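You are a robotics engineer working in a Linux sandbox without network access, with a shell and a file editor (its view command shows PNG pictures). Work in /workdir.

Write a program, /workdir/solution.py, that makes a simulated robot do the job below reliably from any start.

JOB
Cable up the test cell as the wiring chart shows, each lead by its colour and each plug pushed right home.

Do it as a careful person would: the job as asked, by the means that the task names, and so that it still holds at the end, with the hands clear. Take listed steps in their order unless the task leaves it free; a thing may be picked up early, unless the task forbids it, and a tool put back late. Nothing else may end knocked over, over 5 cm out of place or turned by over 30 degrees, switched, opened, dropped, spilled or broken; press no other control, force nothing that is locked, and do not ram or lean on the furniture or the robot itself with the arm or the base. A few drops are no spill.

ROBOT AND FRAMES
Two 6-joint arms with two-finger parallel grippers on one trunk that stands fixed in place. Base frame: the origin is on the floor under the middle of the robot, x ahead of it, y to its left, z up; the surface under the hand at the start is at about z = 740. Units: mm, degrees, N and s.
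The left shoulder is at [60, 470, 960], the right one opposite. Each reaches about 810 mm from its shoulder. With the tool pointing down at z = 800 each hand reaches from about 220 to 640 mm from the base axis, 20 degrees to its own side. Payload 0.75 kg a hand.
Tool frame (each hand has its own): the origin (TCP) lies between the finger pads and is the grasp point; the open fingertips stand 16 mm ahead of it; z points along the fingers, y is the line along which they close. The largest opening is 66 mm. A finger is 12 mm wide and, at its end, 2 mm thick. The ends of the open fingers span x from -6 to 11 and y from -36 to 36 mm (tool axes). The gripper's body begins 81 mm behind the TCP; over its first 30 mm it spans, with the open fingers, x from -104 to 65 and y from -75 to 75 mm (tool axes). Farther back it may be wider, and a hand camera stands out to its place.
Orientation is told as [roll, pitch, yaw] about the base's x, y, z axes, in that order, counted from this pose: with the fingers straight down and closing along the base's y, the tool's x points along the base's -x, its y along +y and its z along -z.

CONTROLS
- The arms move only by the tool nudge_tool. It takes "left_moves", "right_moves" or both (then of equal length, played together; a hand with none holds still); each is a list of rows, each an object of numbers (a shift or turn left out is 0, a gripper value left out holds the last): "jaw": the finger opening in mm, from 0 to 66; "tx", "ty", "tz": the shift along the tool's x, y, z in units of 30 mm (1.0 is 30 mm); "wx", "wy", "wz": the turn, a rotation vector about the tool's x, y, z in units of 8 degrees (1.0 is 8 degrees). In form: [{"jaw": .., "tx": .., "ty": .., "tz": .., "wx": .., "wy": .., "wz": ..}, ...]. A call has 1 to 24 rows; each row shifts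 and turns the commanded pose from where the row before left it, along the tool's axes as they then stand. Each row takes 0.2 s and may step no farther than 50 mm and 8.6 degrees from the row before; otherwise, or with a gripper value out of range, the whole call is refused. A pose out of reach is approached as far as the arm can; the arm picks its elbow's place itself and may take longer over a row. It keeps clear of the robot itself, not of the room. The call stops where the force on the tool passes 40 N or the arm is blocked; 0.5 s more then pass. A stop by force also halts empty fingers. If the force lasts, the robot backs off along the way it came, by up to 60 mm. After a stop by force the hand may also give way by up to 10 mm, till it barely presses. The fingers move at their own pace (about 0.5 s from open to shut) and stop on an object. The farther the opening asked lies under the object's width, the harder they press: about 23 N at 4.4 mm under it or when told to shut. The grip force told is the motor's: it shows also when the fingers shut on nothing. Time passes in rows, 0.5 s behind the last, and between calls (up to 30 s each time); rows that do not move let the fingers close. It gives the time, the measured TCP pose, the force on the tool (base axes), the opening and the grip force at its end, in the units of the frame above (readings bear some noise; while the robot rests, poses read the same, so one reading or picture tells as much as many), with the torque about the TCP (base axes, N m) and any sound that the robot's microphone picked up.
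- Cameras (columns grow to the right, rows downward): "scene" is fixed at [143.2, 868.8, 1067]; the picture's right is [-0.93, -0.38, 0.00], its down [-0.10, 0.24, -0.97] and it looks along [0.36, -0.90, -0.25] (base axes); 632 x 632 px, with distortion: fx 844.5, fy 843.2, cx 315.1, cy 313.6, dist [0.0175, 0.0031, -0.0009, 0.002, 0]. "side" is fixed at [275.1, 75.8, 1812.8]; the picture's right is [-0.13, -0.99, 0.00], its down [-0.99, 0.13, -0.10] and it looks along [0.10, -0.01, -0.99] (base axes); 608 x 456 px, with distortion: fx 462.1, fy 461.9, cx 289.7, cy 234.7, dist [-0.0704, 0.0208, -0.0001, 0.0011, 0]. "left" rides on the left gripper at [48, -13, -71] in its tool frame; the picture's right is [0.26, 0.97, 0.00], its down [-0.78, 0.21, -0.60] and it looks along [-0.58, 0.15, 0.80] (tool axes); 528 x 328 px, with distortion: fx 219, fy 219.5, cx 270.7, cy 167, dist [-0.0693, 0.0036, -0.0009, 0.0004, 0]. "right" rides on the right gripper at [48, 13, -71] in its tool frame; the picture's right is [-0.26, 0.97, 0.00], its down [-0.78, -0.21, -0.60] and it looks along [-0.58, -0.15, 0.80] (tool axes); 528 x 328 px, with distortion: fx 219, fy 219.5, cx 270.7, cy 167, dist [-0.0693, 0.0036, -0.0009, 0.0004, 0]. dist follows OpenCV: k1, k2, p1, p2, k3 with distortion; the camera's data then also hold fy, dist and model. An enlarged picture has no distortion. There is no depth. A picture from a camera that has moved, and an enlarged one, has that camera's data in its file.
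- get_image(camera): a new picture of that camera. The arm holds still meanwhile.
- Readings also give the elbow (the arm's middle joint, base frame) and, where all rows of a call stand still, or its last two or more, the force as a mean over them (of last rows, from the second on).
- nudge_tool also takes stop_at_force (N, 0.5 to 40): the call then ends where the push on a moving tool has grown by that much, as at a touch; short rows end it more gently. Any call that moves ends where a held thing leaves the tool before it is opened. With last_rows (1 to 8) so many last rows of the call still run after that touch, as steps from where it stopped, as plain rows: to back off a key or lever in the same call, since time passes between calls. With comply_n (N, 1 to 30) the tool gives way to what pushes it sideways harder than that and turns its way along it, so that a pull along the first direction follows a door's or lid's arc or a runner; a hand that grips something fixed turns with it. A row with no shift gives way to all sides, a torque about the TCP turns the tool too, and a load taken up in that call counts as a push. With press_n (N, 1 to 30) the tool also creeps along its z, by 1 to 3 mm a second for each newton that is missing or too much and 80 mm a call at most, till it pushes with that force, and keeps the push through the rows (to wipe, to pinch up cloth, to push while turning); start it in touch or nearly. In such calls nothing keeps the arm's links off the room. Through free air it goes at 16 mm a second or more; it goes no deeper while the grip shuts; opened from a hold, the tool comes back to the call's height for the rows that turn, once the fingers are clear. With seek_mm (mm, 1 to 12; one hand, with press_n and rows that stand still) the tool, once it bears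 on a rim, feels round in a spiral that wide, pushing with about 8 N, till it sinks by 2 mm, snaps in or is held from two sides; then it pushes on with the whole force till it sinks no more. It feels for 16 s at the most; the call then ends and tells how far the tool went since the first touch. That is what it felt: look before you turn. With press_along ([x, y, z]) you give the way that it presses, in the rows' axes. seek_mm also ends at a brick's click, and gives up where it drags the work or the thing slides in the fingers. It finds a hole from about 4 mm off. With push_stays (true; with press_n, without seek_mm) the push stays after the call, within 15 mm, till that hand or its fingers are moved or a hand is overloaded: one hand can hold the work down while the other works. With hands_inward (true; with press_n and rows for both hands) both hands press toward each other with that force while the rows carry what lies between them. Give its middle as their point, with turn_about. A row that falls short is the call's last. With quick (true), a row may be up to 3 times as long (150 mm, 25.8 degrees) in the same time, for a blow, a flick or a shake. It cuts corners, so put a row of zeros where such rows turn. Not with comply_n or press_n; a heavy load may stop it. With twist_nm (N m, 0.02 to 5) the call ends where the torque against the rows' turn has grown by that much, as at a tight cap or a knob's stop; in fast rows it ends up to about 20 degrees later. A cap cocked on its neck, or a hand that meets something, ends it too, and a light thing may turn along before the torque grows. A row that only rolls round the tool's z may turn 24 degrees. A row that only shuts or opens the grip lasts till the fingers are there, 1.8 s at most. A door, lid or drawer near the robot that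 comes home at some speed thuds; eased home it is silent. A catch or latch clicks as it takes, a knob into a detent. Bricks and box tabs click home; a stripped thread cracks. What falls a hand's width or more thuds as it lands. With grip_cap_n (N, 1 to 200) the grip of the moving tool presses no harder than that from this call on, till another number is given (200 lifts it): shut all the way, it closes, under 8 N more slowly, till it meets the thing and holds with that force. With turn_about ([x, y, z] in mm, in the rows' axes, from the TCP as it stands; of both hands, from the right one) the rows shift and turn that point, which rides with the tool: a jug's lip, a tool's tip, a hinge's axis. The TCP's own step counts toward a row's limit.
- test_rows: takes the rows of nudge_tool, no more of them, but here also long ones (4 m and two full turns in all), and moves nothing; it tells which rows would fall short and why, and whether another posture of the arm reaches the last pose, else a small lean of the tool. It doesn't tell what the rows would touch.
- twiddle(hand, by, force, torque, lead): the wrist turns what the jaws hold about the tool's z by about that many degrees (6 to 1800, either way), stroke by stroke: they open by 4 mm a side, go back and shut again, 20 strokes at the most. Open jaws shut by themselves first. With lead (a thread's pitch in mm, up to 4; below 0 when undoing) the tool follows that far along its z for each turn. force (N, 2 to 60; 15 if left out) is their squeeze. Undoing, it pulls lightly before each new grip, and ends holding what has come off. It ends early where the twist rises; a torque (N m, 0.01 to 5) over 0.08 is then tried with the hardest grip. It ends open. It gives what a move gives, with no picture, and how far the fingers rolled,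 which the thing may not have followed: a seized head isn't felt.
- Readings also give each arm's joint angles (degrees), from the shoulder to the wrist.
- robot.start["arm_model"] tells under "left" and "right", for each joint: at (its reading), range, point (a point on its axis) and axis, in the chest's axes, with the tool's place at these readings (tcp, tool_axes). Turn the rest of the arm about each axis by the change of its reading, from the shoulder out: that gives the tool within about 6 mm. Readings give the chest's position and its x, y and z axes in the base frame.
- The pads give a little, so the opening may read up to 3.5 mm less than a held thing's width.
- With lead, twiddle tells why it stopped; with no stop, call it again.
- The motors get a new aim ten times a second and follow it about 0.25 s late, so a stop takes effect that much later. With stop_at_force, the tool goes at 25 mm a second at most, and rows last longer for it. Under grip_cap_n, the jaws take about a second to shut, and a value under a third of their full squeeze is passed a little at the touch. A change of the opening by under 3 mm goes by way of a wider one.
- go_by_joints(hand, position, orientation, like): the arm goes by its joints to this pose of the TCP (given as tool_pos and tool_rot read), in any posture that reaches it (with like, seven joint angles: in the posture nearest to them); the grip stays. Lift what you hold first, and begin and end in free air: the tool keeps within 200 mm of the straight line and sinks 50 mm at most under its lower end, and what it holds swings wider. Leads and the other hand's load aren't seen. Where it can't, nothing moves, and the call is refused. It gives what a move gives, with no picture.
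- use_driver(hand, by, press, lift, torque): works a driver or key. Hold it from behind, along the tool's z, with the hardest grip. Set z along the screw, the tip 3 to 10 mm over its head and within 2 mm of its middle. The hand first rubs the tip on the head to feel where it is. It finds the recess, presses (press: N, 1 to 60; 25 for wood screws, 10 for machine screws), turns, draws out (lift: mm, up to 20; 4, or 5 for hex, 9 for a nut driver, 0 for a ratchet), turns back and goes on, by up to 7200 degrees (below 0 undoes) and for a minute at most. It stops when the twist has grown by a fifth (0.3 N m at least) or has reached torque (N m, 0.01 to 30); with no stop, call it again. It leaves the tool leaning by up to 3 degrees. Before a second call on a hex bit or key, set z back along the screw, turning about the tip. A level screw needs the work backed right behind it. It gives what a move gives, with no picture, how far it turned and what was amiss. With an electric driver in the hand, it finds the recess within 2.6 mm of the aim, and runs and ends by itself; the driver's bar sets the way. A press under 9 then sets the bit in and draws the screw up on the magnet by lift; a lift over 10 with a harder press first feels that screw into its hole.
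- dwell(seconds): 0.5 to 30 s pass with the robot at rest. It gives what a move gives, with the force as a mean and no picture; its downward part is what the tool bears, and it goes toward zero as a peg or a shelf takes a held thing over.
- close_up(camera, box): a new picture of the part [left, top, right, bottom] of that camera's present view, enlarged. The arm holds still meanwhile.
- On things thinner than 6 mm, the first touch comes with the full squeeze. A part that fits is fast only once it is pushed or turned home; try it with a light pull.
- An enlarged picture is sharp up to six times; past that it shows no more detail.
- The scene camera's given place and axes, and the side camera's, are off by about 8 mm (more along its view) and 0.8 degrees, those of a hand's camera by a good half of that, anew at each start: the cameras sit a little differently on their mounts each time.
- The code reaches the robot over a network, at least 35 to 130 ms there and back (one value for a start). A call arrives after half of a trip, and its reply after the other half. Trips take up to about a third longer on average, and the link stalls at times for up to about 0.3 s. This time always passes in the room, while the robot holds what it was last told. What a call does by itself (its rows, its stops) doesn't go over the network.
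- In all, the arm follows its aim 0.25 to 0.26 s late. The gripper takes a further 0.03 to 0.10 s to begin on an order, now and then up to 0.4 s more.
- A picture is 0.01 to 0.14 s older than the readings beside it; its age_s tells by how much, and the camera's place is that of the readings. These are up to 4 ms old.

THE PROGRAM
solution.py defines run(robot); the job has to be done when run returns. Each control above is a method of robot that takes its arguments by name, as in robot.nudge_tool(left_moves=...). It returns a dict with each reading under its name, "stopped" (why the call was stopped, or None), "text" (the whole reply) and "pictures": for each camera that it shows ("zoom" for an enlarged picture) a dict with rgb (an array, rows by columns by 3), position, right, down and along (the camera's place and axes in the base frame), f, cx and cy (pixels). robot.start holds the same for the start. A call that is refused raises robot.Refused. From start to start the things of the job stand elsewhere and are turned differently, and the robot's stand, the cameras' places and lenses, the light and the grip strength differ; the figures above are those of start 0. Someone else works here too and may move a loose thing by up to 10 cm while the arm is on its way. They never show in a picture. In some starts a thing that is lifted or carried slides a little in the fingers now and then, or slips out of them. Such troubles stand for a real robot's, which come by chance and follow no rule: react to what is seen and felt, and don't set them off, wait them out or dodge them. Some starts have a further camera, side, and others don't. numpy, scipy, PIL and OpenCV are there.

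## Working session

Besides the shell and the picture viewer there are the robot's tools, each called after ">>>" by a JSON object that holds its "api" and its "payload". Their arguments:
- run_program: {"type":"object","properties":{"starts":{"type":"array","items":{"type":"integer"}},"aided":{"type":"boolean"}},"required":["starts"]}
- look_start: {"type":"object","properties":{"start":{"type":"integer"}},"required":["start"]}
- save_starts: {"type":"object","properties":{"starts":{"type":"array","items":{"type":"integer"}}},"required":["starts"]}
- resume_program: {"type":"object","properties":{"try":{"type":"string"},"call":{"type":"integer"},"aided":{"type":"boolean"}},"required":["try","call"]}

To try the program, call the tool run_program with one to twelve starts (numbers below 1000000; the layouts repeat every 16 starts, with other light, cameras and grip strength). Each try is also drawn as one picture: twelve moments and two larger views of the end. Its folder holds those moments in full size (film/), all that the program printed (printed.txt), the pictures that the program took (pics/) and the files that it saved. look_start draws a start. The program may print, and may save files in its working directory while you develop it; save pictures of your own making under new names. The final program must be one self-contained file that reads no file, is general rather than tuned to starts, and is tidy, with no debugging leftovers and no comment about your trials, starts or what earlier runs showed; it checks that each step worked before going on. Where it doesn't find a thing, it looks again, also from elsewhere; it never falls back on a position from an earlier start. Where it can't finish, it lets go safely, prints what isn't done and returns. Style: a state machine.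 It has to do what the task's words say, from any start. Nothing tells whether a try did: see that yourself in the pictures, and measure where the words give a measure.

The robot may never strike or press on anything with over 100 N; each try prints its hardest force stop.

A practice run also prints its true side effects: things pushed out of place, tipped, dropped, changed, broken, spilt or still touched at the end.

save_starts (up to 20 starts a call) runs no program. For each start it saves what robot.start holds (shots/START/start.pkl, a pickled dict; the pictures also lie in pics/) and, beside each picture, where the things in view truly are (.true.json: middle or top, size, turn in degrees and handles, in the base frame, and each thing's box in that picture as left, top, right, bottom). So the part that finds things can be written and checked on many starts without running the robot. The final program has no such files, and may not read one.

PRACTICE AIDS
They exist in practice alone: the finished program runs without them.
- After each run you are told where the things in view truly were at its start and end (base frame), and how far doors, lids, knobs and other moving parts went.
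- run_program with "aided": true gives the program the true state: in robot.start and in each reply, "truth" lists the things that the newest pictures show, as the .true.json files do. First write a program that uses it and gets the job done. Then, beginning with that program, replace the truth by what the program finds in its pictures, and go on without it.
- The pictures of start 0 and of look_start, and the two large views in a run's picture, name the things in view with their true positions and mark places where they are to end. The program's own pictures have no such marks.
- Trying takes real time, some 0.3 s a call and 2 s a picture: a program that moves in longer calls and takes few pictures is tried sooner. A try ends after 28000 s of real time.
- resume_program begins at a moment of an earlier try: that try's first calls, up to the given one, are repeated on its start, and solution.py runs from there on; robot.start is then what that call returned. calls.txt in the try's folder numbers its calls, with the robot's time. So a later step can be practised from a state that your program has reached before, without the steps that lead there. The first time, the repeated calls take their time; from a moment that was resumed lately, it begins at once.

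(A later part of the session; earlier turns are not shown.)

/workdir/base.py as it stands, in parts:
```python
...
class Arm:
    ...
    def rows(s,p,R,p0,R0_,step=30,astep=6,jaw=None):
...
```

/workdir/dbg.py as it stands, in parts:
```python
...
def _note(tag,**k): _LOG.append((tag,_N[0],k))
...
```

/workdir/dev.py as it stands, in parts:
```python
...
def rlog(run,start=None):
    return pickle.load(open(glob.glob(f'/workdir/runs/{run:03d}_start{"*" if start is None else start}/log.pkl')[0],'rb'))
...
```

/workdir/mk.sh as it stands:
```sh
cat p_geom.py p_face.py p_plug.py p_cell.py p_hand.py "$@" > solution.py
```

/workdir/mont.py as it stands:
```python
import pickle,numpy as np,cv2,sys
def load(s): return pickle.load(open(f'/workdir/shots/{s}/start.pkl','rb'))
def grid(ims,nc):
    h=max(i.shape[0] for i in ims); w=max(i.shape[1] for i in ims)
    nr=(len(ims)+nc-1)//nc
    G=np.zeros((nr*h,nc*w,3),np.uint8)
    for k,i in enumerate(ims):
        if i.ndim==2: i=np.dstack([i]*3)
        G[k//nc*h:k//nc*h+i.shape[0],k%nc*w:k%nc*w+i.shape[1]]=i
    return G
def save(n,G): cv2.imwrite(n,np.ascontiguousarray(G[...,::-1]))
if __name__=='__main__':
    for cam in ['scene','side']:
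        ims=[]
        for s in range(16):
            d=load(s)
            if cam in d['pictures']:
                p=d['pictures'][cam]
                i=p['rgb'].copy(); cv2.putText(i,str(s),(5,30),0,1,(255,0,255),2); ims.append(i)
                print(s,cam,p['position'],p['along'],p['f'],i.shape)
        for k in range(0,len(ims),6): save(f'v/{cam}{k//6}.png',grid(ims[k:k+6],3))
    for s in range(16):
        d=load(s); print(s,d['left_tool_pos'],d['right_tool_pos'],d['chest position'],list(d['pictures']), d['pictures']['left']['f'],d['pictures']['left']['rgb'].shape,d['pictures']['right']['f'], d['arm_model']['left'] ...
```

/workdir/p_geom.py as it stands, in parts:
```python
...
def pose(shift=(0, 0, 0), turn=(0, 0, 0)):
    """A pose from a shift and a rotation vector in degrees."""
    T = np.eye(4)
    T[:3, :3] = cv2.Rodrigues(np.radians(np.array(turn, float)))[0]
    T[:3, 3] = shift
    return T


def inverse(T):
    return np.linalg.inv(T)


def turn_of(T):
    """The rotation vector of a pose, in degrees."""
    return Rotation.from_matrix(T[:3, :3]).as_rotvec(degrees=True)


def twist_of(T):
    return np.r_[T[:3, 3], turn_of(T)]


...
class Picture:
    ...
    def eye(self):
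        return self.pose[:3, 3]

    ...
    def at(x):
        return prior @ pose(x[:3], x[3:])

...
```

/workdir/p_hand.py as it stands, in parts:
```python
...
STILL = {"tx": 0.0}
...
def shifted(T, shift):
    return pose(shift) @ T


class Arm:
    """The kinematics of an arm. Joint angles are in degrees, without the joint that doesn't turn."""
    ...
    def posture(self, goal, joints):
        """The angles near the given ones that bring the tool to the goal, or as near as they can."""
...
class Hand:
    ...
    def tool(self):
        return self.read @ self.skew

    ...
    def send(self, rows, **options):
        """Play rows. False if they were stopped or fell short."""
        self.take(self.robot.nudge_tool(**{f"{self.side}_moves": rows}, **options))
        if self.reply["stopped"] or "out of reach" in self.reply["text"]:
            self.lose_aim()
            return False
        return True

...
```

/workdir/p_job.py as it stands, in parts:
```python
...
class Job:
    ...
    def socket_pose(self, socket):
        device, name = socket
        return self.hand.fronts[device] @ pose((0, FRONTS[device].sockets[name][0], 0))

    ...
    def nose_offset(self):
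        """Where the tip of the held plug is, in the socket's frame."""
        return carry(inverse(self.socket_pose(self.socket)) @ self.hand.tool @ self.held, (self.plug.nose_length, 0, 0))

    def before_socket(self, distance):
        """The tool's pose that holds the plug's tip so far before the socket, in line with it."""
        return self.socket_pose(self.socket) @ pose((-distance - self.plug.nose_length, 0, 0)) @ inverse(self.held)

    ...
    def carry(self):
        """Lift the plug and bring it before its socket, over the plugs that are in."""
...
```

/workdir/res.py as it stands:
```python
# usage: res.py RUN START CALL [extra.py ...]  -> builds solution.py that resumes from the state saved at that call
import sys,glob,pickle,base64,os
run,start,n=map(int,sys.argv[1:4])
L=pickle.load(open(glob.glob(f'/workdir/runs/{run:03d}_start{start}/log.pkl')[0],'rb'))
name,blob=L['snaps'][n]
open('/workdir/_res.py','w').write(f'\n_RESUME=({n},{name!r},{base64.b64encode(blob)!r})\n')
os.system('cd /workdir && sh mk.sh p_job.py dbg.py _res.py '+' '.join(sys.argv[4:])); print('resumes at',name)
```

View /workdir/v/m.png

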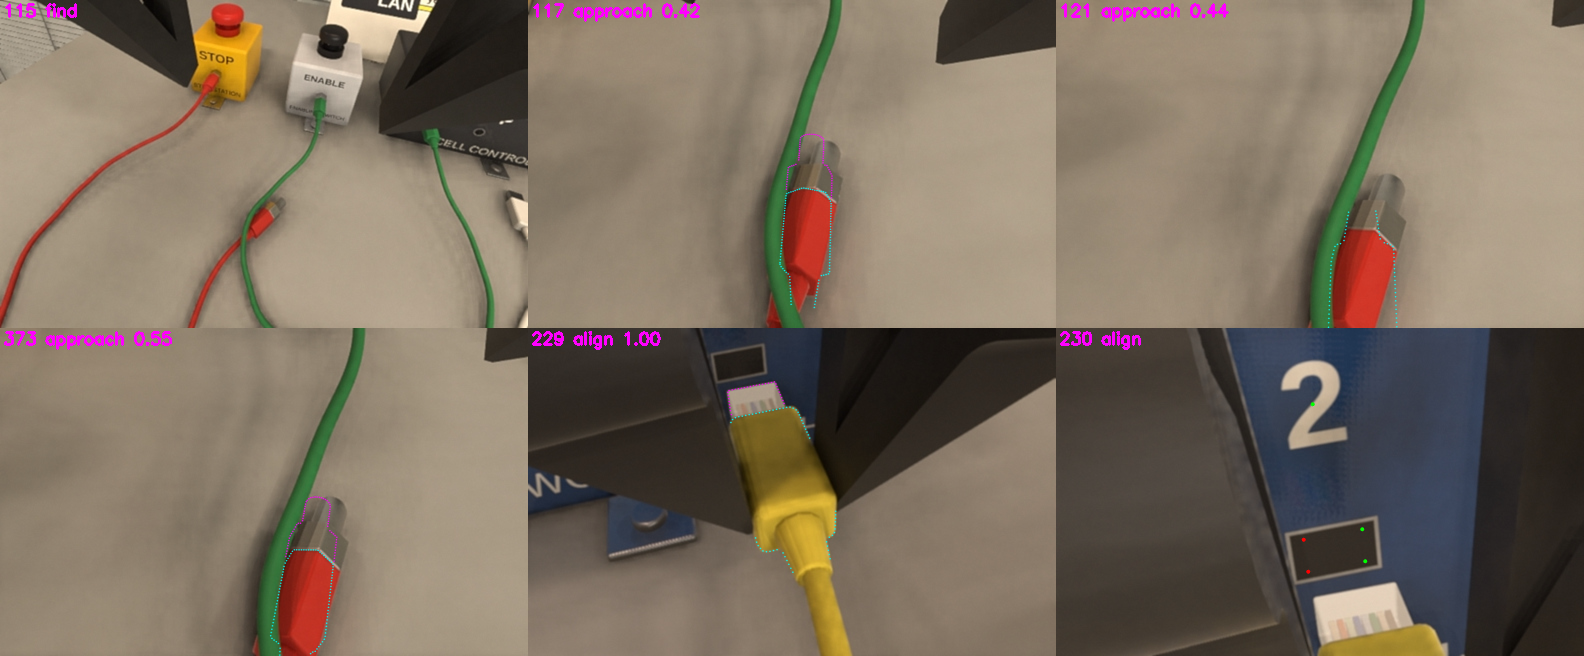

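```bash
cd /workdir && cat > stiff1.py <<'EOF'
exec(open('dev.py').read())
for st in (0,1):
    L=rlog(17,st); d=pickle.load(open(f'shots/{st}/start.pkl','rb'))
    for side in('left','right'):
        ch=pose(d['chest position']); ch[:3,:3]=np.transpose(d['chest axes']); A=Arm(d['arm_model'][side],ch)
        S=[s for s in L['steps'] if s['side']==side and s['state'] in('grasp','align','sight','carry','approach','withdraw','release')]
        lag=np.array([A.posture(s['aim'],s['joints'])-s['joints'] for s in S])
        tau=np.array([-np.degrees(A.at(s['joints'])[1][:3]).T@s['F']/1000 for s in S])
        W=np.array([s['ways'] for s in S])
        print(st,side,len(S))
        for j in range(6):
            X=np.c_[tau[:,j],np.ones(len(S))]
            x=least_squares(lambda x:X@x-lag[:,j],[0,0],loss='soft_l1',f_scale=.1).x
            print('  j',j,'deg/Nm %.3f off %.2f'%tuple(x),'res',np.median(np.abs(X@x-lag[:,j])).round(3),'tau+ %.2f±%.2f tau- %.2f±%.2f'%(np.median(tau[W[:,j]>0,j]),tau[W[:,j]>0,j].std(),np.median(tau[W[:,j]<0,j]),tau[W[:,j]<0,j].std()),'lag+ %.2f±%.2f lag- %.2f±%.2f'%(np.median(lag[W[:,j]>0,j]),lag[W[:,j]>0,j].std(),np.median(lag[W[:,j]<0,j]),lag[W[:,j]<0,j].std()))
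EOF
python3 stiff1.py
```

```text
0 left 50
  j 0 deg/Nm -0.082 off -0.08 res 0.123 tau+ 0.04±0.38 tau- 0.18±0.37 lag+ 0.16±0.10 lag- -0.19±0.10
  j 1 deg/Nm 0.138 off -0.36 res 0.154 tau+ -0.11±0.82 tau- -1.27±0.90 lag+ -0.30±0.10 lag- -1.86±0.27
  j 2 deg/Nm 0.164 off -0.47 res 0.138 tau+ 1.02±1.13 tau- -2.24±1.15 lag+ -0.26±0.25 lag- -0.80±0.26
  j 3 deg/Nm -0.002 off -0.02 res 0.167 tau+ -0.07±0.10 tau- -0.02±0.13 lag+ 0.00±0.47 lag- -0.05±0.25
  j 4 deg/Nm -0.004 off 0.05 res 0.149 tau+ -1.45±1.08 tau- -0.32±0.68 lag+ 0.11±0.27 lag- -0.05±0.27
  j 5 deg/Nm 53.097 off -0.04 res 0.246 tau+ -0.00±0.00 tau- -0.00±0.00 lag+ 0.08±0.35 lag- -0.11±0.50
0 right 90
  j 0 deg/Nm 0.023 off -0.12 res 0.104 tau+ -0.02±0.47 tau- 0.03±0.55 lag+ 0.16±0.16 lag- -0.16±0.13
  j 1 deg/Nm 0.117 off -0.34 res 0.194 tau+ -0.28±1.12 tau- -0.47±0.70 lag+ -0.26±0.18 lag- -1.42±0.54
  j 2 deg/Nm 0.165 off -0.38 res 0.14 tau+ 1.56±1.17 tau- -2.37±0.69 lag+ -0.09±0.24 lag- -0.74±0.20
  j 3 deg/Nm -0.175 off -0.09 res 0.174 tau+ -0.11±0.11 tau- -0.01±0.21 lag+ 0.02±0.32 lag- -0.17±0.22
  j 4 deg/Nm -0.036 off -0.00 res 0.172 tau+ -1.21±1.13 tau- 0.21±1.28 lag+ 0.13±0.21 lag- -0.18±0.24
  j 5 deg/Nm -61.617 off -0.03 res 0.202 tau+ -0.00±0.00 tau- 0.00±0.00 lag+ 0.09±0.25 lag- -0.16±0.41
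1 left 61
  j 0 deg/Nm -0.006 off -0.09 res 0.107 tau+ 0.16±0.47 tau- 0.12±0.37 lag+ 0.13±0.11 lag- -0.17±0.07
  j 1 deg/Nm 0.104 off -0.36 res 0.126 tau+ -0.71±0.97 tau- -0.80±0.82 lag+ -0.37±0.13 lag- -1.80±0.39
  j 2 deg/Nm 0.171 off -0.38 res 0.174 tau+ 1.50±1.23 tau- -2.96±0.73 lag+ -0.06±0.34 lag- -0.87±0.25
  j 3 deg/Nm -0.516 off -0.00 res 0.113 tau+ -0.07±0.10 tau- -0.01±0.11 lag+ 0.10±0.18 lag- -0.18±0.23
  j 4 deg/Nm -0.035 off -0.01 res 0.192 tau+ -1.85±1.31 tau- -0.01±1.37 lag+ 0.13±0.28 lag- -0.15±0.27
  j 5 deg/Nm -46.968 off -0.07 res 0.162 tau+ 0.00±0.00 tau- -0.00±0.00 lag+ 0.13±0.28 lag- -0.12±0.22
1 right 68
  j 0 deg/Nm -0.050 off -0.08 res 0.108 tau+ 0.15±0.58 tau- 0.20±0.52 lag+ 0.13±0.14 lag- -0.15±0.09
  j 1 deg/Nm 0.164 off -0.41 res 0.186 tau+ -0.29±0.94 tau- -1.27±0.72 lag+ -0.34±0.16 lag- -1.79±0.36
  j 2 deg/Nm 0.167 off -0.36 res 0.175 tau+ 0.99±1.30 tau- -2.27±1.18 lag+ -0.10±0.29 lag- -0.70±0.30
  j 3 deg/Nm -0.887 off -0.15 res 0.21 tau+ -0.17±0.14 tau- -0.01±0.14 lag+ 0.01±0.31 lag- -0.30±0.41
  j 4 deg/Nm -0.074 off -0.06 res 0.197 tau+ -1.28±1.36 tau- -0.29±0.95 lag+ 0.15±0.26 lag- -0.26±0.23
  j 5 deg/Nm 212.183 off 0.08 res 0.222 tau+ -0.00±0.00 tau- -0.00±0.00 lag+ 0.19±0.49 lag- -0.18±0.37
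```

```bash
cd /workdir && cat > pr1.py <<'EOF'

def _probe(job):
    H=job.hand; _S[0]='probe'
    def rec(tag):
        M=np.array(H.reply[H.side+'_wrist_torque']); J=H.arm.at(H.joints)[1]
        tau=-(np.degrees(J[:3]).T@H.force/1000+J[3:].T@M); lag=H.arm.posture(H.aim,H.joints)-H.joints
        print(tag,'nose',job.nose_offset(),'F',H.force,'M',M,'tau',tau,'lag',lag)
        _note('rec',what=tag,F=H.force,M=M,tau=tau,lag=lag,joints=H.joints,J=J,tool=H.tool)
    way=job.socket_pose(job.socket)[:3,0]
    rec('start')
    # push the aim straight on, in the socket's direction
    for k in range(5):
        step=twist_of(inverse(H.aim)@shifted(H.aim,1.5*way))/(30,30,30,8,8,8); H.aim=shifted(H.aim,1.5*way)
        H.send([dict(zip(("tx","ty","tz","wx","wy","wz"),step.tolist())),STILL,STILL]); rec('on')
    H.step(job.before_socket(60),6); rec('back')
    # each joint alone, both ways, in free air
    for j in range(6):
        for d in (2.5,-2.5,-2.5,2.5) if j!=1 else (-2.5,-2.5,2.5,2.5):
            q=H.arm.posture(H.aim,H.joints); q[j]+=d; aim=H.arm.at(q)[0]
            step=twist_of(inverse(H.aim)@aim)/(30,30,30,8,8,8); H.aim=aim
            H.send([dict(zip(("tx","ty","tz","wx","wy","wz"),step.tolist())),STILL,STILL,STILL]); rec(f'j{j} {d}')
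    return None
_PROBE=_probe
EOF
python3 res.py 17 1 308 pr1.py
```

```text
resumes at push
```

>>> {"api": "resume_program", "payload": {"try": "runs/017_start1", "call": 308}}

```text
start 1: the program ran to its end; ended at 493 s after 30 calls; force stops 2, the hardest at 40 N; side effects: cell yellow lead a is still touched; picture: runs/018_start1/film.png
truly, at the start (base frame, mm): red lead middle [270.0, 399.0, 739.0]; red plug middle [395.0, 338.0, 747.0], turned -134.0 degrees; red plug middle [334.0, 275.0, 747.0], turned -134.0 degrees; green lead middle [328.0, 25.0, 743.0]; green plug middle [459.0, 75.0, 747.0], turned -88.0 degrees; green plug middle [463.0, -15.0, 747.0], turned -88.0 degrees; white lead middle [296.0, -151.0, 744.0]; white plug middle [428.0, -119.0, 746.0], turned -89.0 degrees; white plug middle [428.0, -208.0, 746.0], turned -96.0 degrees; yellow lead middle [293.0, -209.0, 743.0]; yellow plug middle [427.0, -171.0, 746.0], turned -90.0 degrees; yellow plug middle [427.0, -261.0, 746.0], turned -91.0 degrees
truly, at the end (base frame, mm): red lead middle [424.0, 195.0, 757.0]; red plug middle [566.0, 326.0, 780.0], turned -97.0 degrees; red plug middle [522.0, 24.0, 779.0], turned -98.0 degrees; green lead middle [412.0, 158.0, 755.0]; green plug middle [547.0, 198.0, 780.0], turned -97.0 degrees; green plug middle [530.0, 79.0, 780.0], turned -98.0 degrees; white lead middle [368.0, -124.0, 757.0]; white plug middle [506.0, -89.0, 779.0], turned -98.0 degrees; white plug middle [490.0, -203.0, 780.0], turned -98.0 degrees; yellow lead middle [348.0, -194.0, 757.0]; yellow plug middle [442.0, -20.0, 789.0], turned -97.0 degrees; yellow plug middle [465.0, -378.0, 780.0], turned -98.0 degrees; wiring chart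 middle [782.0, -47.0, 873.0], turned -100.0 degrees
.36  0.14  0.18]
j2 -2.5 nose [-63.02   3.77   6.69] F [-2.6 -3.3  0.8] M [-0.08  0.09 -0.08] tau [ 0.18 -0.34 -1.17 -0.23 -0.89 -0.03] lag [ 0.08 -0.63 -0.94 -0.31  0.32  0.19]
j2 -2.5 nose [-57.8   15.83  20.15] F [-4.2 -6.9  0.5] M [ 0.12 -0.13  0.09] tau [ 0.67 -0.75 -2.07 -0.15 -1.35  0.02] lag [ 0.06 -0.75 -0.88 -0.28  0.15  0.28]
j2 2.5 nose [-62.24   6.8    9.58] F [1.9 3.7 0.7] M [ 0.01 -0.05  0.06] tau [-0.62  1.1   1.53  0.22  0.87  0.05] lag [ 0.05 -0.66 -0.34 -0.41  0.29  0.2 ]
j3 2.5 nose [-68.     6.89   5.33] F [ 0.1 -0.4  1.7] M [ 0.11 -0.1   0.06] tau [0.13 1.08 0.58 0.2  0.11 0.  ] lag [ 0.06 -0.77 -0.17 -0.15  0.03  0.24]
j3 -2.5 nose [-62.71   4.44   7.45] F [ 1.4  2.4 -0.6] M [-0.12  0.09 -0.1 ] tau [-0.19 -0.04  0.53 -0.01  0.35 -0.03] lag [ 0.04 -0.72 -0.66 -0.25  0.15  0.03]
j3 -2.5 nose [-57.32   3.6   11.44] F [-3.2 -6.4  0.1] M [0.23 0.02 0.08] tau [ 0.96 -0.89 -1.97 -0.27 -1.16 -0.04] lag [ 0.03 -0.69 -0.72 -0.6   0.05  0.08]
j3 2.5 nose [-62.26   4.18   8.31] F [-4.  -6.3  0.6] M [ 0.15 -0.06  0.11] tau [ 0.51 -0.7  -1.96 -0.22 -1.22  0.02] lag [ 0.05 -0.72 -0.5  -0.17 -0.12  0.15]
j4 2.5 nose [-63.53  -3.06   7.33] F [-1.3 -1.2  0.4] M [ 0.19 -0.11  0.11] tau [-0.22  0.17 -0.19 -0.06 -0.06  0.  ] lag [ 0.05 -0.81 -0.34 -0.41  0.35  0.22]
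j4 -2.5 nose [-61.84   3.14   8.69] F [-4.3 -6.9  0.8] M [-0.27  0.04 -0.06] tau [ 0.78 -1.1  -2.51 -0.17 -1.81  0.07] lag [ 0.08 -0.79 -0.28 -0.2  -0.59  0.17]
j4 -2.5 nose [-60.95  13.53   9.83] F [-2.2 -4.1  1.8] M [-0.2  -0.01 -0.07] tau [ 0.64  0.14 -1.02  0.08 -1.06  0.03] lag [ 0.09 -0.71 -0.39 -0.27 -0.3   0.13]
j4 2.5 nose [-61.93   5.99   8.68] F [-2.4 -3.7 -0.4] M [ 0.17 -0.14  0.12] tau [ 0.22 -0.72 -1.26 -0.13 -0.61  0.02] lag [ 0.08 -0.81 -0.22 -0.38  0.08  0.1 ]
j5 2.5 nose [-61.75   4.66   8.74] F [-0.1 -0.2  0.1] M [0.13 0.04 0.1 ] tau [-0.07  0.11  0.05 -0.05  0.1   0.03] lag [ 0.06 -0.8  -0.28 -0.21  0.05  0.44]
j5 -2.5 nose [-61.74   5.46   8.73] F [-2.  -1.8  0.5] M [ 0.04 -0.05  0.01] tau [-0.21 -0.07 -0.58 -0.14 -0.39 -0.01] lag [ 0.07 -0.8  -0.28 -0.23  0.02  0.  ]
j5 -2.5 nose [-61.79   6.59   8.73] F [-3.5 -4.2  0.8] M [ 0.19 -0.05  0.11] tau [-0.07 -0.22 -1.24 -0.25 -0.75  0.  ] lag [ 0.07 -0.8  -0.28 -0.22  0.04 -0.22]
j5 2.5 nose [-61.61   5.15   9.02] F [-2.6 -4.9  0.6] M [0.12 0.05 0.  ] tau [ 0.71 -0.47 -1.44 -0.2  -0.98 -0.05] lag [ 0.08 -0.83 -0.15 -0.26 -0.21  0.16]
SUMMARY home 7 picks {'green': 2, 'red': 2, 'white': 2, 'yellow': 2} calls 338 real 68 cpu 2
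```

```bash
cd /workdir && cut -c1-230 runs/018_start1/printed.txt | head -18; python3 -c "
import pickle
d=pickle.load(open('shots/0/start.pkl','rb')); print(d['text'][:1500]); print(d['arm_model']['right'])"
```

```text
start nose [-1.51  0.24 -0.66] F [ -8.3 -10.4   2.5] M [ 0.13 -0.17  0.15] tau [ 0.84 -0.54 -2.77 -0.12 -2.24  0.06] lag [-0.07 -0.5  -0.83 -0.22  0.32  0.01]
on nose [ 0.18 -0.42 -0.55] F [-4.5 -5.5  2.2] M [-0.01 -0.07  0.04] tau [ 0.45  0.16 -1.26  0.01 -1.26  0.03] lag [-0.04 -0.5  -0.8  -0.19  0.16 -0.06]
on nose [0.5  0.24 0.45] F [-8.2 -9.8  1.3] M [ 0.13 -0.12  0.13] tau [ 0.67 -1.2  -3.01 -0.27 -2.19  0.05] lag [-0.15 -0.25 -1.09 -0.2   0.29 -0.08]
on nose [1.42 0.84 0.1 ] F [ -8.6 -10.8   1.7] M [ 0.12 -0.17  0.13] tau [ 0.94 -1.11 -3.13 -0.17 -2.38  0.05] lag [-0.19 -0.3  -1.01 -0.33  0.27  0.05]
on nose [1.88 1.05 0.11] F [-10.5 -11.3   2.7] M [ 0.1  -0.12  0.06] tau [ 0.42 -0.81 -3.28 -0.36 -2.67 -0.  ] lag [-0.3  -0.25 -1.1  -0.28  0.21 -0.18]
on nose [2.57 1.09 0.21] F [-11.2 -11.6   3. ] M [ 0.07 -0.16 -0.02] tau [ 0.34 -0.73 -3.36 -0.39 -2.81 -0.06] lag [-0.39 -0.19 -1.21 -0.24  0.17 -0.38]
back nose [-61.83   1.09  -4.43] F [ 7.3 10.9 -5.5] M [-0.06  0.1  -0.03] tau [-0.89 -0.98  2.36  0.09  2.34  0.01] lag [ 0.16 -2.29  0.09 -0.13 -0.37 -0.03]
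j0 2.5 nose [-86.32  16.98  -4.79] F [ 5.7  9.2 -5.5] M [-0.11 -0.07 -0.02] tau [-0.66 -1.33  1.68  0.16  1.9   0.03] lag [-0.11 -2.21 -0.04 -0.23 -0.31  0.02]
j0 -2.5 nose [-61.19   0.06  -4.68] F [ 7.2 11.2 -4.5] M [-0.18  0.08 -0.07] tau [-1.02 -0.45  2.64  0.19  2.29  0.03] lag [ 0.3  -2.14 -0.21 -0.2  -0.12 -0.02]
j0 -2.5 nose [-39.83 -14.98  -4.65] F [ 7.4  9.8 -4.8] M [-0.16 -0.03 -0.03] tau [-0.76 -0.73  2.3   0.27  2.13  0.04] lag [ 0.38 -2.14 -0.21 -0.35  0.11  0.13]
j0 2.5 nose [-65.3    3.77  -4.54] F [ 2.6  4.  -4.8] M [ 0.2  -0.02  0.08] tau [-0.43 -1.74  0.23 -0.2   1.07 -0.02] lag [-0.21 -2.09 -0.33 -0.07  0.2  -0.22]
j1 -2.5 nose [-61.19   8.25  16.42] F [ 3.9  5.8 -4.3] M [-0.21  0.05 -0.06] tau [-0.41 -1.62  0.58 -0.01  1.02  0.05] lag [-0.01 -2.57 -0.33 -0.03  0.18  0.04]
j1 -2.5 nose [-59.12  14.71  43.19] F [ 2.1  4.  -4.9] M [ 0.05 -0.04  0.04] tau [-0.63 -2.23 -0.23 -0.26  0.82  0.01] lag [-0.01 -2.53 -0.18 -0.3   0.05  0.17]
j1 2.5 nose [-59.83  13.45  37.74] F [0.5 1.9 3.2] M [-0.14  0.08 -0.12] tau [-0.38  1.96  1.43  0.19  0.27 -0.03] lag [ 0.03 -0.31 -0.66 -0.3   0.55  0.12]
j1 2.5 nose [-62.35   4.94   9.18] F [-4.9 -8.8  1.7] M [ 0.14 -0.1   0.13] tau [ 1.03 -0.46 -2.41 -0.11 -1.72  0.04] lag [ 0.01 -0.59 -0.63 -0.06  0.12 -0.03]
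j2 2.5 nose [-67.17  -5.17  -2.7 ] F [1.  1.9 0.8] M [ 0.1  -0.11  0.1 ] tau [-0.37  0.96  1.07  0.21  0.58  0.03] lag [ 0.05 -0.67 -0.04 -0.36  0.14  0.18]
j2 -2.5 nose [-63.02   3.77   6.69] F [-2.6 -3.3  0.8] M [-0.08  0.09 -0.08] tau [ 0.18 -0.34 -1.17 -0.23 -0.89 -0.03] lag [ 0.08 -0.63 -0.94 -0.31  0.32  0.19]
j2 -2.5 nose [-57.8   15.83  20.15] F [-4.2 -6.9  0.5] M [ 0.12 -0.13  0.09] tau [ 0.67 -0.75 -2.07 -0.15 -1.35  0.02] lag [ 0.06 -0.75 -0.88 -0.28  0.15  0.28]
time: 0.0
left_tool_pos: [400.9, 190.5, 990.8]
left_tool_rot: [0.6, 0.8, -0.1]
left_contact_force: [-0.6, 0.0, -0.5]
left_wrist_torque: [0.01, -0.05, -0.01]
left_finger_gap: 65.9
left_finger_force: 0.0
left_joint angles: [39.4, 17.4, 0.0, 79.8, 0.1, 83.8, 39.2]
left_elbow: [174.3, 374.2, 1225.9]
right_tool_pos: [325.2, -136.5, 1023.9]
right_tool_rot: [-0.7, 0.5, 0.1]
right_contact_force: [-0.3, 0.5, -0.6]
right_wrist_torque: [0.0, 0.04, 0.03]
right_finger_gap: 65.8
right_finger_force: 0.0
right_joint angles: [51.5, 13.8, 0.0, 78.8, 0.0, 88.3, 51.4]
right_elbow: [140.6, -368.8, 1237.3]
chest position: [-0.2, -0.1, 960.0]
chest axes: [[1.0, 0.0, 0.0], [0.0, 1.0, 0.0], [0.0, 0.0, 1.0]]
{'at': [51.54, 13.81, 0.0, 78.78, 0.0, 88.31, 51.38], 'range': [[-175.0, 175.0], [-104.0, 70.0], [0.0, 0.0], [2.0, 178.0], [-175.0, 175.0], [-105.0, 126.0], [-175.0, 175.0]], 'point': [[60.0, -470.0, -48.0], [60.0, -470.0, 0.0], [60.0, -470.0, 0.0], [140.5, -368.7, 277.1], [264.8, -212.2, 268.1], [326.9, -134.0, 263.6], [325.9, -135.3, 158.9]], 'axis': [[0.0, 0.0, 1.0], [-0.783, 0.622, 0.0], [0.0, 0.0, 0.0], [-0.783, 0.622, 0.0], [0.6214, 0.7822, -0.0451], [-0.783, 0.622, -0.0001], [-0.0096, -0.0122, -0.9999]], 'slides': [False, False, False, False, False, False, False], 'tcp': [325.1, -136.4, 63.9], 'tool_axes': [[-1.0, -0.002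, 0.0088], [-0.0021, 0.9999, -0.0122], [-0.0088, -0.0122, -0.9999]]}
```

```bash
cd /workdir && cat > stiff2.py <<'EOF'
exec(open('dev.py').read())
L=rlog(18,1); R=[k for t,n,k in L['log'] if t=='rec']; R=[r for r in R if r['what']!='on']
lag=np.array([r['lag'] for r in R]); W=np.array([np.r_[r['F'],r['M']] for r in R])
Js=[np.r_[np.degrees(r['J'][:3])/1000,r['J'][3:]] for r in R]
def pred(x):
    K,b,lam,l=x[:6],x[6:12],x[12],x[13]
    out=[]
    for J,e in zip(Js,lag):
        S=np.diag([1,1,1,l,l,l]); A=S@J
        out.append(-S@np.linalg.solve(A@A.T+lam**2*np.eye(6),A@(K*(e-b))))
    return np.array(out)
for lam in (0.001,.03,.1):
  for l in (1,.2):
    s=least_squares(lambda x:((pred(x)-W)/[.5,.5,.5,.04,.04,.04]).ravel(),np.r_[.75,4.6,4,.2,.6,.2,0,-1,-.4,0,0,0,lam,l],loss='soft_l1')
    print(s.cost,s.x,(pred(s.x)-W).std(0))
print(np.c_[W,pred(s.x)])
EOF
python3 stiff2.py
```

```text
372.0730001273044 [ 2.82  2.33  4.09 -0.27  2.95  0.74 -0.04 -1.07 -0.06  0.35 -0.24  0.32  0.   -0.  ] [2.25 4.12 1.22 0.14 0.08 0.09]
371.53700866161574 [ 3.33  2.31  4.28  0.35  2.94  0.48 -0.03 -1.07 -0.07 -0.69 -0.25  0.4   0.    0.  ] [2.23 4.12 1.21 0.14 0.08 0.09]
371.5345385385349 [ 3.41  2.33  4.37  0.29  3.15  0.32 -0.03 -1.08 -0.07 -0.82 -0.24  0.58 -0.    0.  ] [2.23 4.11 1.24 0.14 0.08 0.09]
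371.7649547524583 [ 3.31  2.28  4.41  0.18  2.66  0.11 -0.05 -1.06 -0.09 -0.47 -0.26  0.3  -0.   -0.  ] [2.23 4.1  1.16 0.14 0.08 0.09]
372.97097632519524 [ 0.93  2.26  4.14 -0.64  2.27 -0.42 -0.28 -1.06 -0.07  0.02 -0.29 -0.28  0.    0.  ] [2.33 4.06 1.1  0.14 0.08 0.09]
372.64877052773795 [ 1.19  2.27  4.26 -0.23  2.56 -0.15 -0.21 -1.05 -0.08  0.07 -0.25 -0.01  0.    0.  ] [2.32 4.05 1.14 0.14 0.08 0.09]
[[ -8.3  -10.4    2.5    0.13  -0.17   0.15  -4.08  -4.31   1.8    0.12  -0.05   0.12]
 [  7.3   10.9   -5.5   -0.06   0.1   -0.03   4.21   3.56  -5.61  -0.07   0.    -0.05]
 [  5.7    9.2   -5.5   -0.11  -0.07  -0.02   2.74   2.94  -5.18  -0.06  -0.01  -0.02]
 [  7.2   11.2   -4.5   -0.18   0.08  -0.07   2.97   1.73  -5.16  -0.01  -0.01   0.  ]
 [  7.4    9.8   -4.8   -0.16  -0.03  -0.03   4.1    2.56  -5.82   0.01  -0.01   0.01]
 [  2.6    4.    -4.8    0.2   -0.02   0.08   2.26   2.57  -5.56   0.02  -0.02   0.05]
 [  3.9    5.8   -4.3   -0.21   0.05  -0.06   3.79   3.68  -7.52   0.    -0.02   0.03]
 [  2.1    4.    -4.9    0.05  -0.04   0.04   4.53   4.54  -6.98  -0.02  -0.02   0.  ]
 [  0.5    1.9    3.2   -0.14   0.08  -0.12  -2.34  -3.22   1.82   0.16  -0.03   0.13]
 [ -4.9   -8.8    1.7    0.14  -0.1    0.13  -3.12  -4.18   1.87   0.11  -0.02   0.09]
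 [  1.     1.9    0.8    0.1   -0.11   0.1    1.38   0.98   0.51   0.05   0.     0.02]
 [ -2.6   -3.3    0.8   -0.08   0.09  -0.08  -4.26  -5.74   1.65   0.15  -0.04   0.14]
 [ -4.2   -6.9    0.5    0.12  -0.13   0.09  -4.28  -5.77   1.32   0.12  -0.04   0.12]
 [  1.9    3.7    0.7    0.01  -0.05   0.06  -0.14  -0.82   0.63   0.09  -0.01   0.07]
 [  0.1   -0.4    1.7    0.11  -0.1    0.06   0.33  -0.32   0.59   0.05  -0.     0.02]
 [  1.4    2.4   -0.6   -0.12   0.09  -0.1   -2.8   -3.96   1.29   0.1   -0.03   0.1 ]
 [ -3.2   -6.4    0.1    0.23   0.02   0.08  -3.71  -4.98   1.77   0.09  -0.03   0.11]
 [ -4.    -6.3    0.6    0.15  -0.06   0.11  -2.73  -3.93   1.75   0.07  -0.02   0.06]
 [ -1.3   -1.2    0.4    0.19  -0.11   0.11   0.55  -0.04  -0.3    0.09  -0.01   0.07]
 [ -4.3   -6.9    0.8   -0.27   0.04  -0.06  -2.74  -4.15   2.41  -0.    -0.01   0.  ]
 [ -2.2   -4.1    1.8   -0.2   -0.01  -0.07  -2.65  -4.04   2.15   0.04  -0.01   0.04]
 [ -2.4   -3.7   -0.4    0.17  -0.14   0.12   0.3   -0.44   0.33   0.06  -0.01   0.04]
 [ -0.1   -0.2    0.1    0.13   0.04   0.1   -0.35  -1.14   0.58   0.06  -0.01   0.04]
 [ -2.    -1.8    0.5    0.04  -0.05   0.01  -0.4   -1.24   0.65   0.06  -0.01   0.04]
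 [ -3.5   -4.2    0.8    0.19  -0.05   0.11  -0.33  -1.14   0.59   0.06  -0.01   0.05]
 [ -2.6   -4.9    0.6    0.12   0.05   0.    -0.31  -1.21   0.97   0.02  -0.     0.01]]
```

```bash
cd /workdir && cat > pr_lib.py <<'EOF'

def _rec(job,tag):
    H=job.hand
    M=np.array(H.reply[H.side+'_wrist_torque']); J=H.arm.at(H.joints)[1]
    tau=-(np.degrees(J[:3]).T@H.force/1000+J[3:].T@M); lag=H.arm.posture(H.aim,H.joints)-H.joints
    S=job.socket_pose(job.socket); e=turn_of(inverse(S)@H.tool@job.held)
    print(tag,'nose',job.nose_offset(),e,'F',(H.force@S[:3,:3]).round(1),'M',M,'tau',tau,'lag',lag)
    _note('rec',what=tag,F=H.force,M=M,tau=tau,lag=lag,joints=H.joints,J=J,tool=H.tool)
def _dq(H,dq,n=2,still=2):
    q=H.arm.posture(H.aim,H.joints); rows=[]
    for k in range(n):
        aim=H.arm.at(q+dq*(k+1)/n)[0]; step=twist_of(inverse(H.aim)@aim)/(30,30,30,8,8,8); H.aim=aim
        rows.append(dict(zip(("tx","ty","tz","wx","wy","wz"),step.tolist())))
    return H.send(rows+[STILL]*still)
def _Jtip(job):
    H=job.hand; J=H.arm.at(H.joints)[1]
    J[:3]+=np.radians(np.cross(J[3:].T,H.tool[:3,:3]@carry(job.held,(job.plug.nose_length,0,0)))).T
    return J
EOF
cat > pr1.py <<'EOF'

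def _probe(job):
    H=job.hand; _S[0]='probe'
    way=job.socket_pose(job.socket)[:3,0]
    K0=np.array([4,4,4,1.5,2,1.5])
    _rec(job,'start')
    for k in range(4):
        _dq(H,np.linalg.solve(_Jtip(job),np.r_[2*way,0,0,0])); _rec(job,'on')
    for k in range(8):
        J=_Jtip(job); x=job.nose_offset()[0]
        if not _dq(H,np.degrees(J[:3]).T@way*3/1000/K0): break
        _rec(job,f'F{3*k+3}')
    return None
_PROBE=_probe
EOF
python3 res.py 17 0 233 pr_lib.py pr1.py
```

```text
resumes at push
```

>>> {"api": "resume_program", "payload": {"try": "runs/017_start0", "call": 233}}

```text
start 0: the program ran to its end; ended at 351 s after 12 calls; force stops 1, the hardest at 40 N; side effects: cell yellow lead b is still touched; picture: runs/019_start0/film.png
truly, at the start (base frame, mm): red lead middle [357.0, 366.0, 743.0]; red plug middle [487.0, 315.0, 747.0], turned -130.0 degrees; red plug middle [429.0, 246.0, 747.0], turned -130.0 degrees; green lead middle [361.0, 183.0, 743.0]; green plug middle [500.0, 170.0, 747.0], turned -114.0 degrees; green plug middle [464.0, 88.0, 747.0], turned -114.0 degrees; white lead middle [326.0, -5.0, 743.0]; white plug middle [466.0, 1.0, 746.0], turned -106.0 degrees; white plug middle [441.0, -85.0, 746.0], turned -106.0 degrees; yellow lead middle [278.0, -182.0, 743.0]; yellow plug middle [410.0, -228.0, 746.0], turned -128.0 degrees; yellow plug middle [355.0, -299.0, 746.0], turned -128.0 degrees
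truly, at the end (base frame, mm): red lead middle [384.0, 353.0, 749.0]; red plug middle [566.0, 326.0, 779.0], turned -98.0 degrees; red plug middle [429.0, 246.0, 747.0], turned -130.0 degrees; green lead middle [410.0, 164.0, 756.0]; green plug middle [547.0, 197.0, 779.0], turned -97.0 degrees; green plug middle [530.0, 79.0, 779.0], turned -97.0 degrees; white lead middle [367.0, -139.0, 758.0]; white plug middle [506.0, -89.0, 780.0], turned -98.0 degrees; white plug middle [490.0, -203.0, 780.0], turned -98.0 degrees; yellow lead middle [327.0, -248.0, 751.0]; yellow plug middle [411.0, -228.0, 746.0], turned -130.0 degrees; yellow plug middle [465.0, -378.0, 781.0], turned -98.0 degrees
start nose [-2.1   0.7   0.37] [0.26 0.32 0.23] F [-6.2 -1.5  1.9] M [ 0.06 -0.23  0.02] tau [-0.37 -0.07 -2.01 -0.15 -0.89  0.  ] lag [-0.29 -0.16 -0.82  0.56  0.12 -0.81]
on nose [ 0.04 -0.04  0.22] [0.26 0.31 0.13] F [-6.6 -2.6  2.5] M [ 0.06 -0.21  0.08] tau [-0.08  0.02 -2.21 -0.03 -1.05  0.06] lag [-0.2  -0.17 -0.86  0.57  0.16 -0.83]
on nose [ 1.72  0.16 -0.52] [0.27 0.42 0.23] F [-5.5 -2.5  0.5] M [ 0.06 -0.23  0.05] tau [ 0.05 -0.58 -2.2  -0.02 -0.91  0.03] lag [-0.21 -0.27 -0.85  0.45  0.18 -0.64]
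on nose [ 3.67  0.67 -0.71] [0.46 0.4  0.17] F [-8.1 -2.   4.5] M [ 0.03 -0.24  0.  ] tau [-0.44  0.66 -2.2  -0.16 -1.16 -0.01] lag [-0.2  -0.28 -0.89  0.16  0.33 -0.48]
on nose [ 4.54  0.64 -0.71] [0.37 0.61 0.24] F [-10.8  -4.2   3.8] M [ 0.07 -0.28  0.03] tau [-0.03 -0.14 -3.73 -0.11 -1.82  0.01] lag [-0.25 -0.2  -0.94  0.08  0.09 -0.36]
F3 nose [ 5.02  0.61 -0.56] [0.18 0.72 0.3 ] F [-7.1 -1.4  1.9] M [-0.06  0.3  -0.09] tau [-0.44 -0.72 -2.84 -0.3  -1.57 -0.07] lag [-0.39 -0.42 -0.99  0.12 -0.52 -0.41]
F6 nose [ 6.1   1.02 -0.4 ] [0.28 0.62 0.32] F [-7.6 -2.4 -0.9] M [-0.07  0.4  -0.1 ] tau [-0.14 -2.1  -3.97 -0.28 -1.96 -0.07] lag [-0.46 -0.62 -1.13 -0.07 -0.72 -0.29]
F9 nose [ 7.08  0.89 -0.28] [0.36 0.42 0.35] F [-14.6  -3.7  -0.1] M [-0.08  0.21  0.  ] tau [-0.8  -2.76 -6.53 -0.4  -3.05  0.02] lag [-0.49 -0.77 -1.43 -0.15 -0.74 -0.23]
F12 nose [ 7.34  1.02 -0.33] [0.47 0.51 0.27] F [-13.2  -3.6  -2.3] M [-0.04  0.41 -0.02] tau [-0.65 -3.61 -6.65 -0.44 -3.06 -0.  ] lag [-0.55 -0.94 -1.61 -0.53 -1.11 -0.02]
F15 nose [ 8.54  0.81 -0.26] [0.35 0.21 0.16] F [-17.5  -6.2  -2.9] M [ 0.09  0.27 -0.09] tau [-0.25 -4.53 -8.75 -0.56 -3.89 -0.1 ] lag [-0.7  -1.14 -1.85 -0.07 -1.17 -0.65]
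F18 nose [9.02 0.95 0.15] [0.55 0.19 0.  ] F [-20.6  -6.6  -4.1] M [ 0.07  0.16 -0.08] tau [ -0.57  -5.41 -10.19  -0.64  -4.4   -0.09] lag [-0.73 -1.24 -2.08 -0.49 -1.43 -0.49]
   [244] {} F [-17.5  -1.2  -4.5] gap 14.0 ['heard: snap'] 
F21 nose [12.26  1.06  1.35] [ 0.62 -0.3   0.34] F [-17.1  -4.   -4.6] M [-0.16  0.56 -0.08] tau [-1.   -5.3  -8.91 -0.6  -4.02 -0.03] lag [-0.67 -1.42 -2.11 -0.44 -1.38 -0.13]
F24 nose [13.49  1.09  1.72] [ 0.71 -0.41  0.17] F [-21.9  -6.5  -5.1] M [-0.09  0.37 -0.13] tau [ -0.73  -6.26 -11.15  -0.68  -4.92  -0.1 ] lag [-0.72 -1.61 -2.23 -0.58 -1.64 -0.22]
SUMMARY home 5 picks {'green': 2, 'red': 4, 'white': 2, 'yellow': 1} calls 245 real 23 cpu 2
```

```bash
cd /workdir && cat > q1.py <<'EOF'
exec(open('dev.py').read())
np.set_printoptions(precision=3)
for st in (0,1):
    L=rlog(17,st); d=pickle.load(open(f'shots/{st}/start.pkl','rb'))
    for side in('left','right'):
        ch=pose(d['chest position']); ch[:3,:3]=np.transpose(d['chest axes']); A=Arm(d['arm_model'][side],ch)
        S=[s for s in L['steps'] if s['side']==side]
        Q=np.array([s['joints'] for s in S])
        for j in range(3):
            ps=np.arange(0.03,0.2,0.00002); r=[abs(np.exp(2j*np.pi*Q[:,j]/p).mean()) for p in ps]
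            print(st,side,j,len(Q),ps[np.argmax(r)].round(4),np.max(r).round(2))
L=rlog(17,1);prev=None
for s in L['steps']:
    if s['state']=='align' and s['side']=='right':
        qa=A.posture(s['aim'],s['joints'])
        if s['kind']=='adv': print(s['n'],'nose',s['nose'].round(2),'dcmd',(qa-prev[0]).round(2),'dq',(s['joints']-prev[1]).round(2),'lag',(qa-s['joints']).round(2),s['ways'])
        else: print()
        prev=(qa,s['joints'])
EOF
python3 q1.py
```

```text
0 left 0 73 0.0749 0.34
0 left 1 73 0.0356 0.35
0 left 2 73 0.0461 0.3
0 right 0 109 0.06 0.3
0 right 1 109 0.099 0.27
0 right 2 109 0.061 0.28
1 left 0 80 0.0385 0.3
1 left 1 80 0.0764 0.32
1 left 2 80 0.0348 0.3
1 right 0 82 0.0413 0.31
1 right 1 82 0.1743 0.31
1 right 2 82 0.0697 0.33

215 nose [-14.12  -2.01  -0.68] dcmd [-1.5   1.08 -2.22  1.45  0.26 -2.84] dq [-1.57  1.12 -2.14  1.17  0.34 -2.77] lag [-0.24 -0.34 -0.78  0.43  0.01 -0.26] [-1.  1. -1.  1.  1. -1.]
218 nose [-7.63  0.67 -1.06] dcmd [-0.73  0.53 -1.31  1.42  0.21 -1.79] dq [-0.7   0.87 -1.88  1.92  0.51 -1.94] lag [-0.27 -0.67 -0.22 -0.07 -0.29 -0.11] [-1.  1. -1.  1.  1. -1.]
219 nose [-3.85 -1.    0.65] dcmd [-0.37  0.26 -0.6   0.2   0.26 -0.63] dq [-0.5   0.01 -0.43  0.26  0.3  -0.87] lag [-0.15 -0.42 -0.39 -0.13 -0.32  0.13] [-1.  1. -1.  1.  1. -1.]
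220 nose [-0.88  0.69  0.4 ] dcmd [-0.2   0.32 -0.59  0.16  0.19 -0.41] dq [-0.13  0.5  -0.9   0.22  0.33 -0.4 ] lag [-0.21 -0.6  -0.08 -0.19 -0.46  0.12] [-1.  1. -1.  1.  1. -1.]

244 nose [-14.72  -0.23  -0.31] dcmd [-1.15  1.05 -2.02  0.63  0.62 -1.88] dq [-1.04  1.02 -1.87  0.42  0.41 -1.58] lag [-0.26 -0.39 -0.87  0.2   0.12 -0.6 ] [-1.  1. -1.  1.  1. -1.]
247 nose [-7.93 -0.66 -0.12] dcmd [-0.65  0.68 -1.4   0.51  0.29 -1.21] dq [-0.7   0.69 -1.4   0.49  0.35 -1.26] lag [-0.22 -0.4  -0.87  0.21  0.07 -0.56] [-1.  1. -1.  1.  1. -1.]
248 nose [-4.35 -0.84 -0.73] dcmd [-0.36  0.45 -0.91  0.23  0.26 -0.62] dq [-0.32  0.47 -0.78  0.12  0.25 -0.55] lag [-0.26 -0.41 -1.    0.33  0.08 -0.62] [-1.  1. -1.  1.  1. -1.]
249 nose [-1.32 -0.11 -1.07] dcmd [-0.27  0.31 -0.7   0.2   0.19 -0.45] dq [-0.22  0.5  -0.9   0.15  0.3  -0.41] lag [-0.31 -0.59 -0.8   0.37 -0.04 -0.65] [-1.  1. -1.  1.  1. -1.]

274 nose [-13.91  -0.99  -0.71] dcmd [-0.92  1.25 -2.08  2.33  0.46 -3.14] dq [-1.22  1.31 -2.03  3.21  0.37 -4.18] lag [ 0.07 -0.21 -0.58 -0.88 -0.09  0.88] [-1.  1. -1.  1.  1. -1.]
277 nose [-8.43  0.88 -0.37] dcmd [-0.46  0.61 -1.08  1.02  0.   -1.62] dq [-0.32  0.6  -1.03  0.53 -0.15 -0.98] lag [-0.07 -0.2  -0.63 -0.39  0.06  0.23] [-1.  1. -1.  1.  1. -1.]
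278 nose [-4.59 -0.16 -0.54] dcmd [-0.41  0.36 -0.62  0.24 -0.15 -0.63] dq [-0.53  0.36 -0.61  0.81 -0.01 -1.29] lag [ 0.05 -0.2  -0.64 -0.96 -0.08  0.9 ] [-1.  1. -1.  1.  1. -1.]
279 nose [-1.75  1.83 -0.3 ] dcmd [-0.26  0.26 -0.51  0.81 -0.01 -1.1 ] dq [-0.    0.32 -0.62  0.47  0.04 -0.49] lag [-0.2  -0.26 -0.53 -0.62 -0.13  0.29] [-1.  1. -1.  1.  1. -1.]

303 nose [-14.62  -1.11  -0.63] dcmd [-1.09  1.43 -2.91  0.69  0.45 -1.8 ] dq [-1.02  1.54 -3.05  0.38  0.64 -1.91] lag [-0.14 -0.42 -0.92  0.01 -0.01 -0.05] [-1.  1. -1.  1.  1. -1.]
306 nose [-7.35  0.57 -0.48] dcmd [-0.5   0.76 -1.47  0.13  0.22 -0.81] dq [-0.6   1.02 -2.02  0.44  0.31 -1.18] lag [-0.04 -0.67 -0.37 -0.3  -0.1   0.32] [-1.  1. -1.  1.  1. -1.]
307 nose [-4.96 -1.32 -0.66] dcmd [-0.33  0.37 -0.78  0.14  0.24 -0.57] dq [-0.29 -0.    0.05 -0.   -0.08 -0.06] lag [-0.08 -0.3  -1.2  -0.15  0.22 -0.2 ] [-1.  1. -1.  1.  1. -1.]
308 nose [-1.51  0.24 -0.66] dcmd [-0.23  0.34 -0.66  0.06  0.16 -0.36] dq [-0.24  0.54 -1.03  0.13  0.06 -0.57] lag [-0.07 -0.5  -0.83 -0.22  0.32  0.01] [-1.  1. -1.  1.  1. -1.]

320 nose [-13.5   -0.39  -0.27] dcmd [-0.98  1.73 -3.21  0.65  1.09 -1.82] dq [-0.99  1.86 -3.35  0.67  1.29 -1.72] lag [-0.14 -0.34 -1.2   0.21  0.51 -0.33] [-1.  1. -1.  1.  1. -1.]
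323 nose [-7.7   0.92 -0.06] dcmd [-0.54  0.77 -1.63  0.32  0.5  -1.05] dq [-0.47  1.05 -2.2   0.35  0.83 -1.03] lag [-0.21 -0.63 -0.64  0.18  0.17 -0.35] [-1.  1. -1.  1.  1. -1.]
324 nose [-3.93  0.06  0.42] dcmd [-0.38  0.38 -0.8   0.21  0.27 -0.67] dq [-0.37  0.25 -0.61  0.14  0.17 -0.54] lag [-0.22 -0.5  -0.82  0.26  0.27 -0.48] [-1.  1. -1.  1.  1. -1.]
325 nose [-1.13 -0.4  -0.49] dcmd [-0.26  0.38 -0.74  0.17  0.23 -0.51] dq [-0.25  0.45 -0.73  0.07  0.26 -0.55] lag [-0.23 -0.57 -0.84  0.35  0.25 -0.44] [-1.  1. -1.  1.  1. -1.]

338 nose [-14.15  -1.41  -0.44] dcmd [-0.95  1.89 -3.88  0.54  1.56 -1.74] dq [-0.99  1.76 -3.52  0.5   1.45 -1.56] lag [-0.09 -0.21 -1.51  0.18  0.71 -0.3 ] [-1.  1. -1.  1.  1. -1.]
341 nose [-8.07  0.1   0.39] dcmd [-0.48  0.8  -1.54 -0.01  0.13 -0.93] dq [-0.45  1.26 -2.63  0.19  1.08 -0.97] lag [-0.12 -0.67 -0.42 -0.02 -0.25 -0.26] [-1.  1. -1.  1.  1. -1.]
342 nose [-4.16  1.12  3.08] dcmd [-0.34  0.59 -1.65  0.11  0.82 -0.67] dq [-0.31  0.47 -1.48  0.26  0.67 -0.65] lag [-0.15 -0.55 -0.59 -0.17 -0.09 -0.28] [-1.  1. -1.  1.  1. -1.]
343 nose [-1.16 -1.56  0.39] dcmd [-0.28  0.59 -0.77  0.16  0.35 -0.58] dq [-0.37  0.41 -0.33  0.01  0.19 -0.6 ] lag [-0.07 -0.37 -1.03 -0.02  0.06 -0.27] [-1.  1. -1.  1.  1. -1.]
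```

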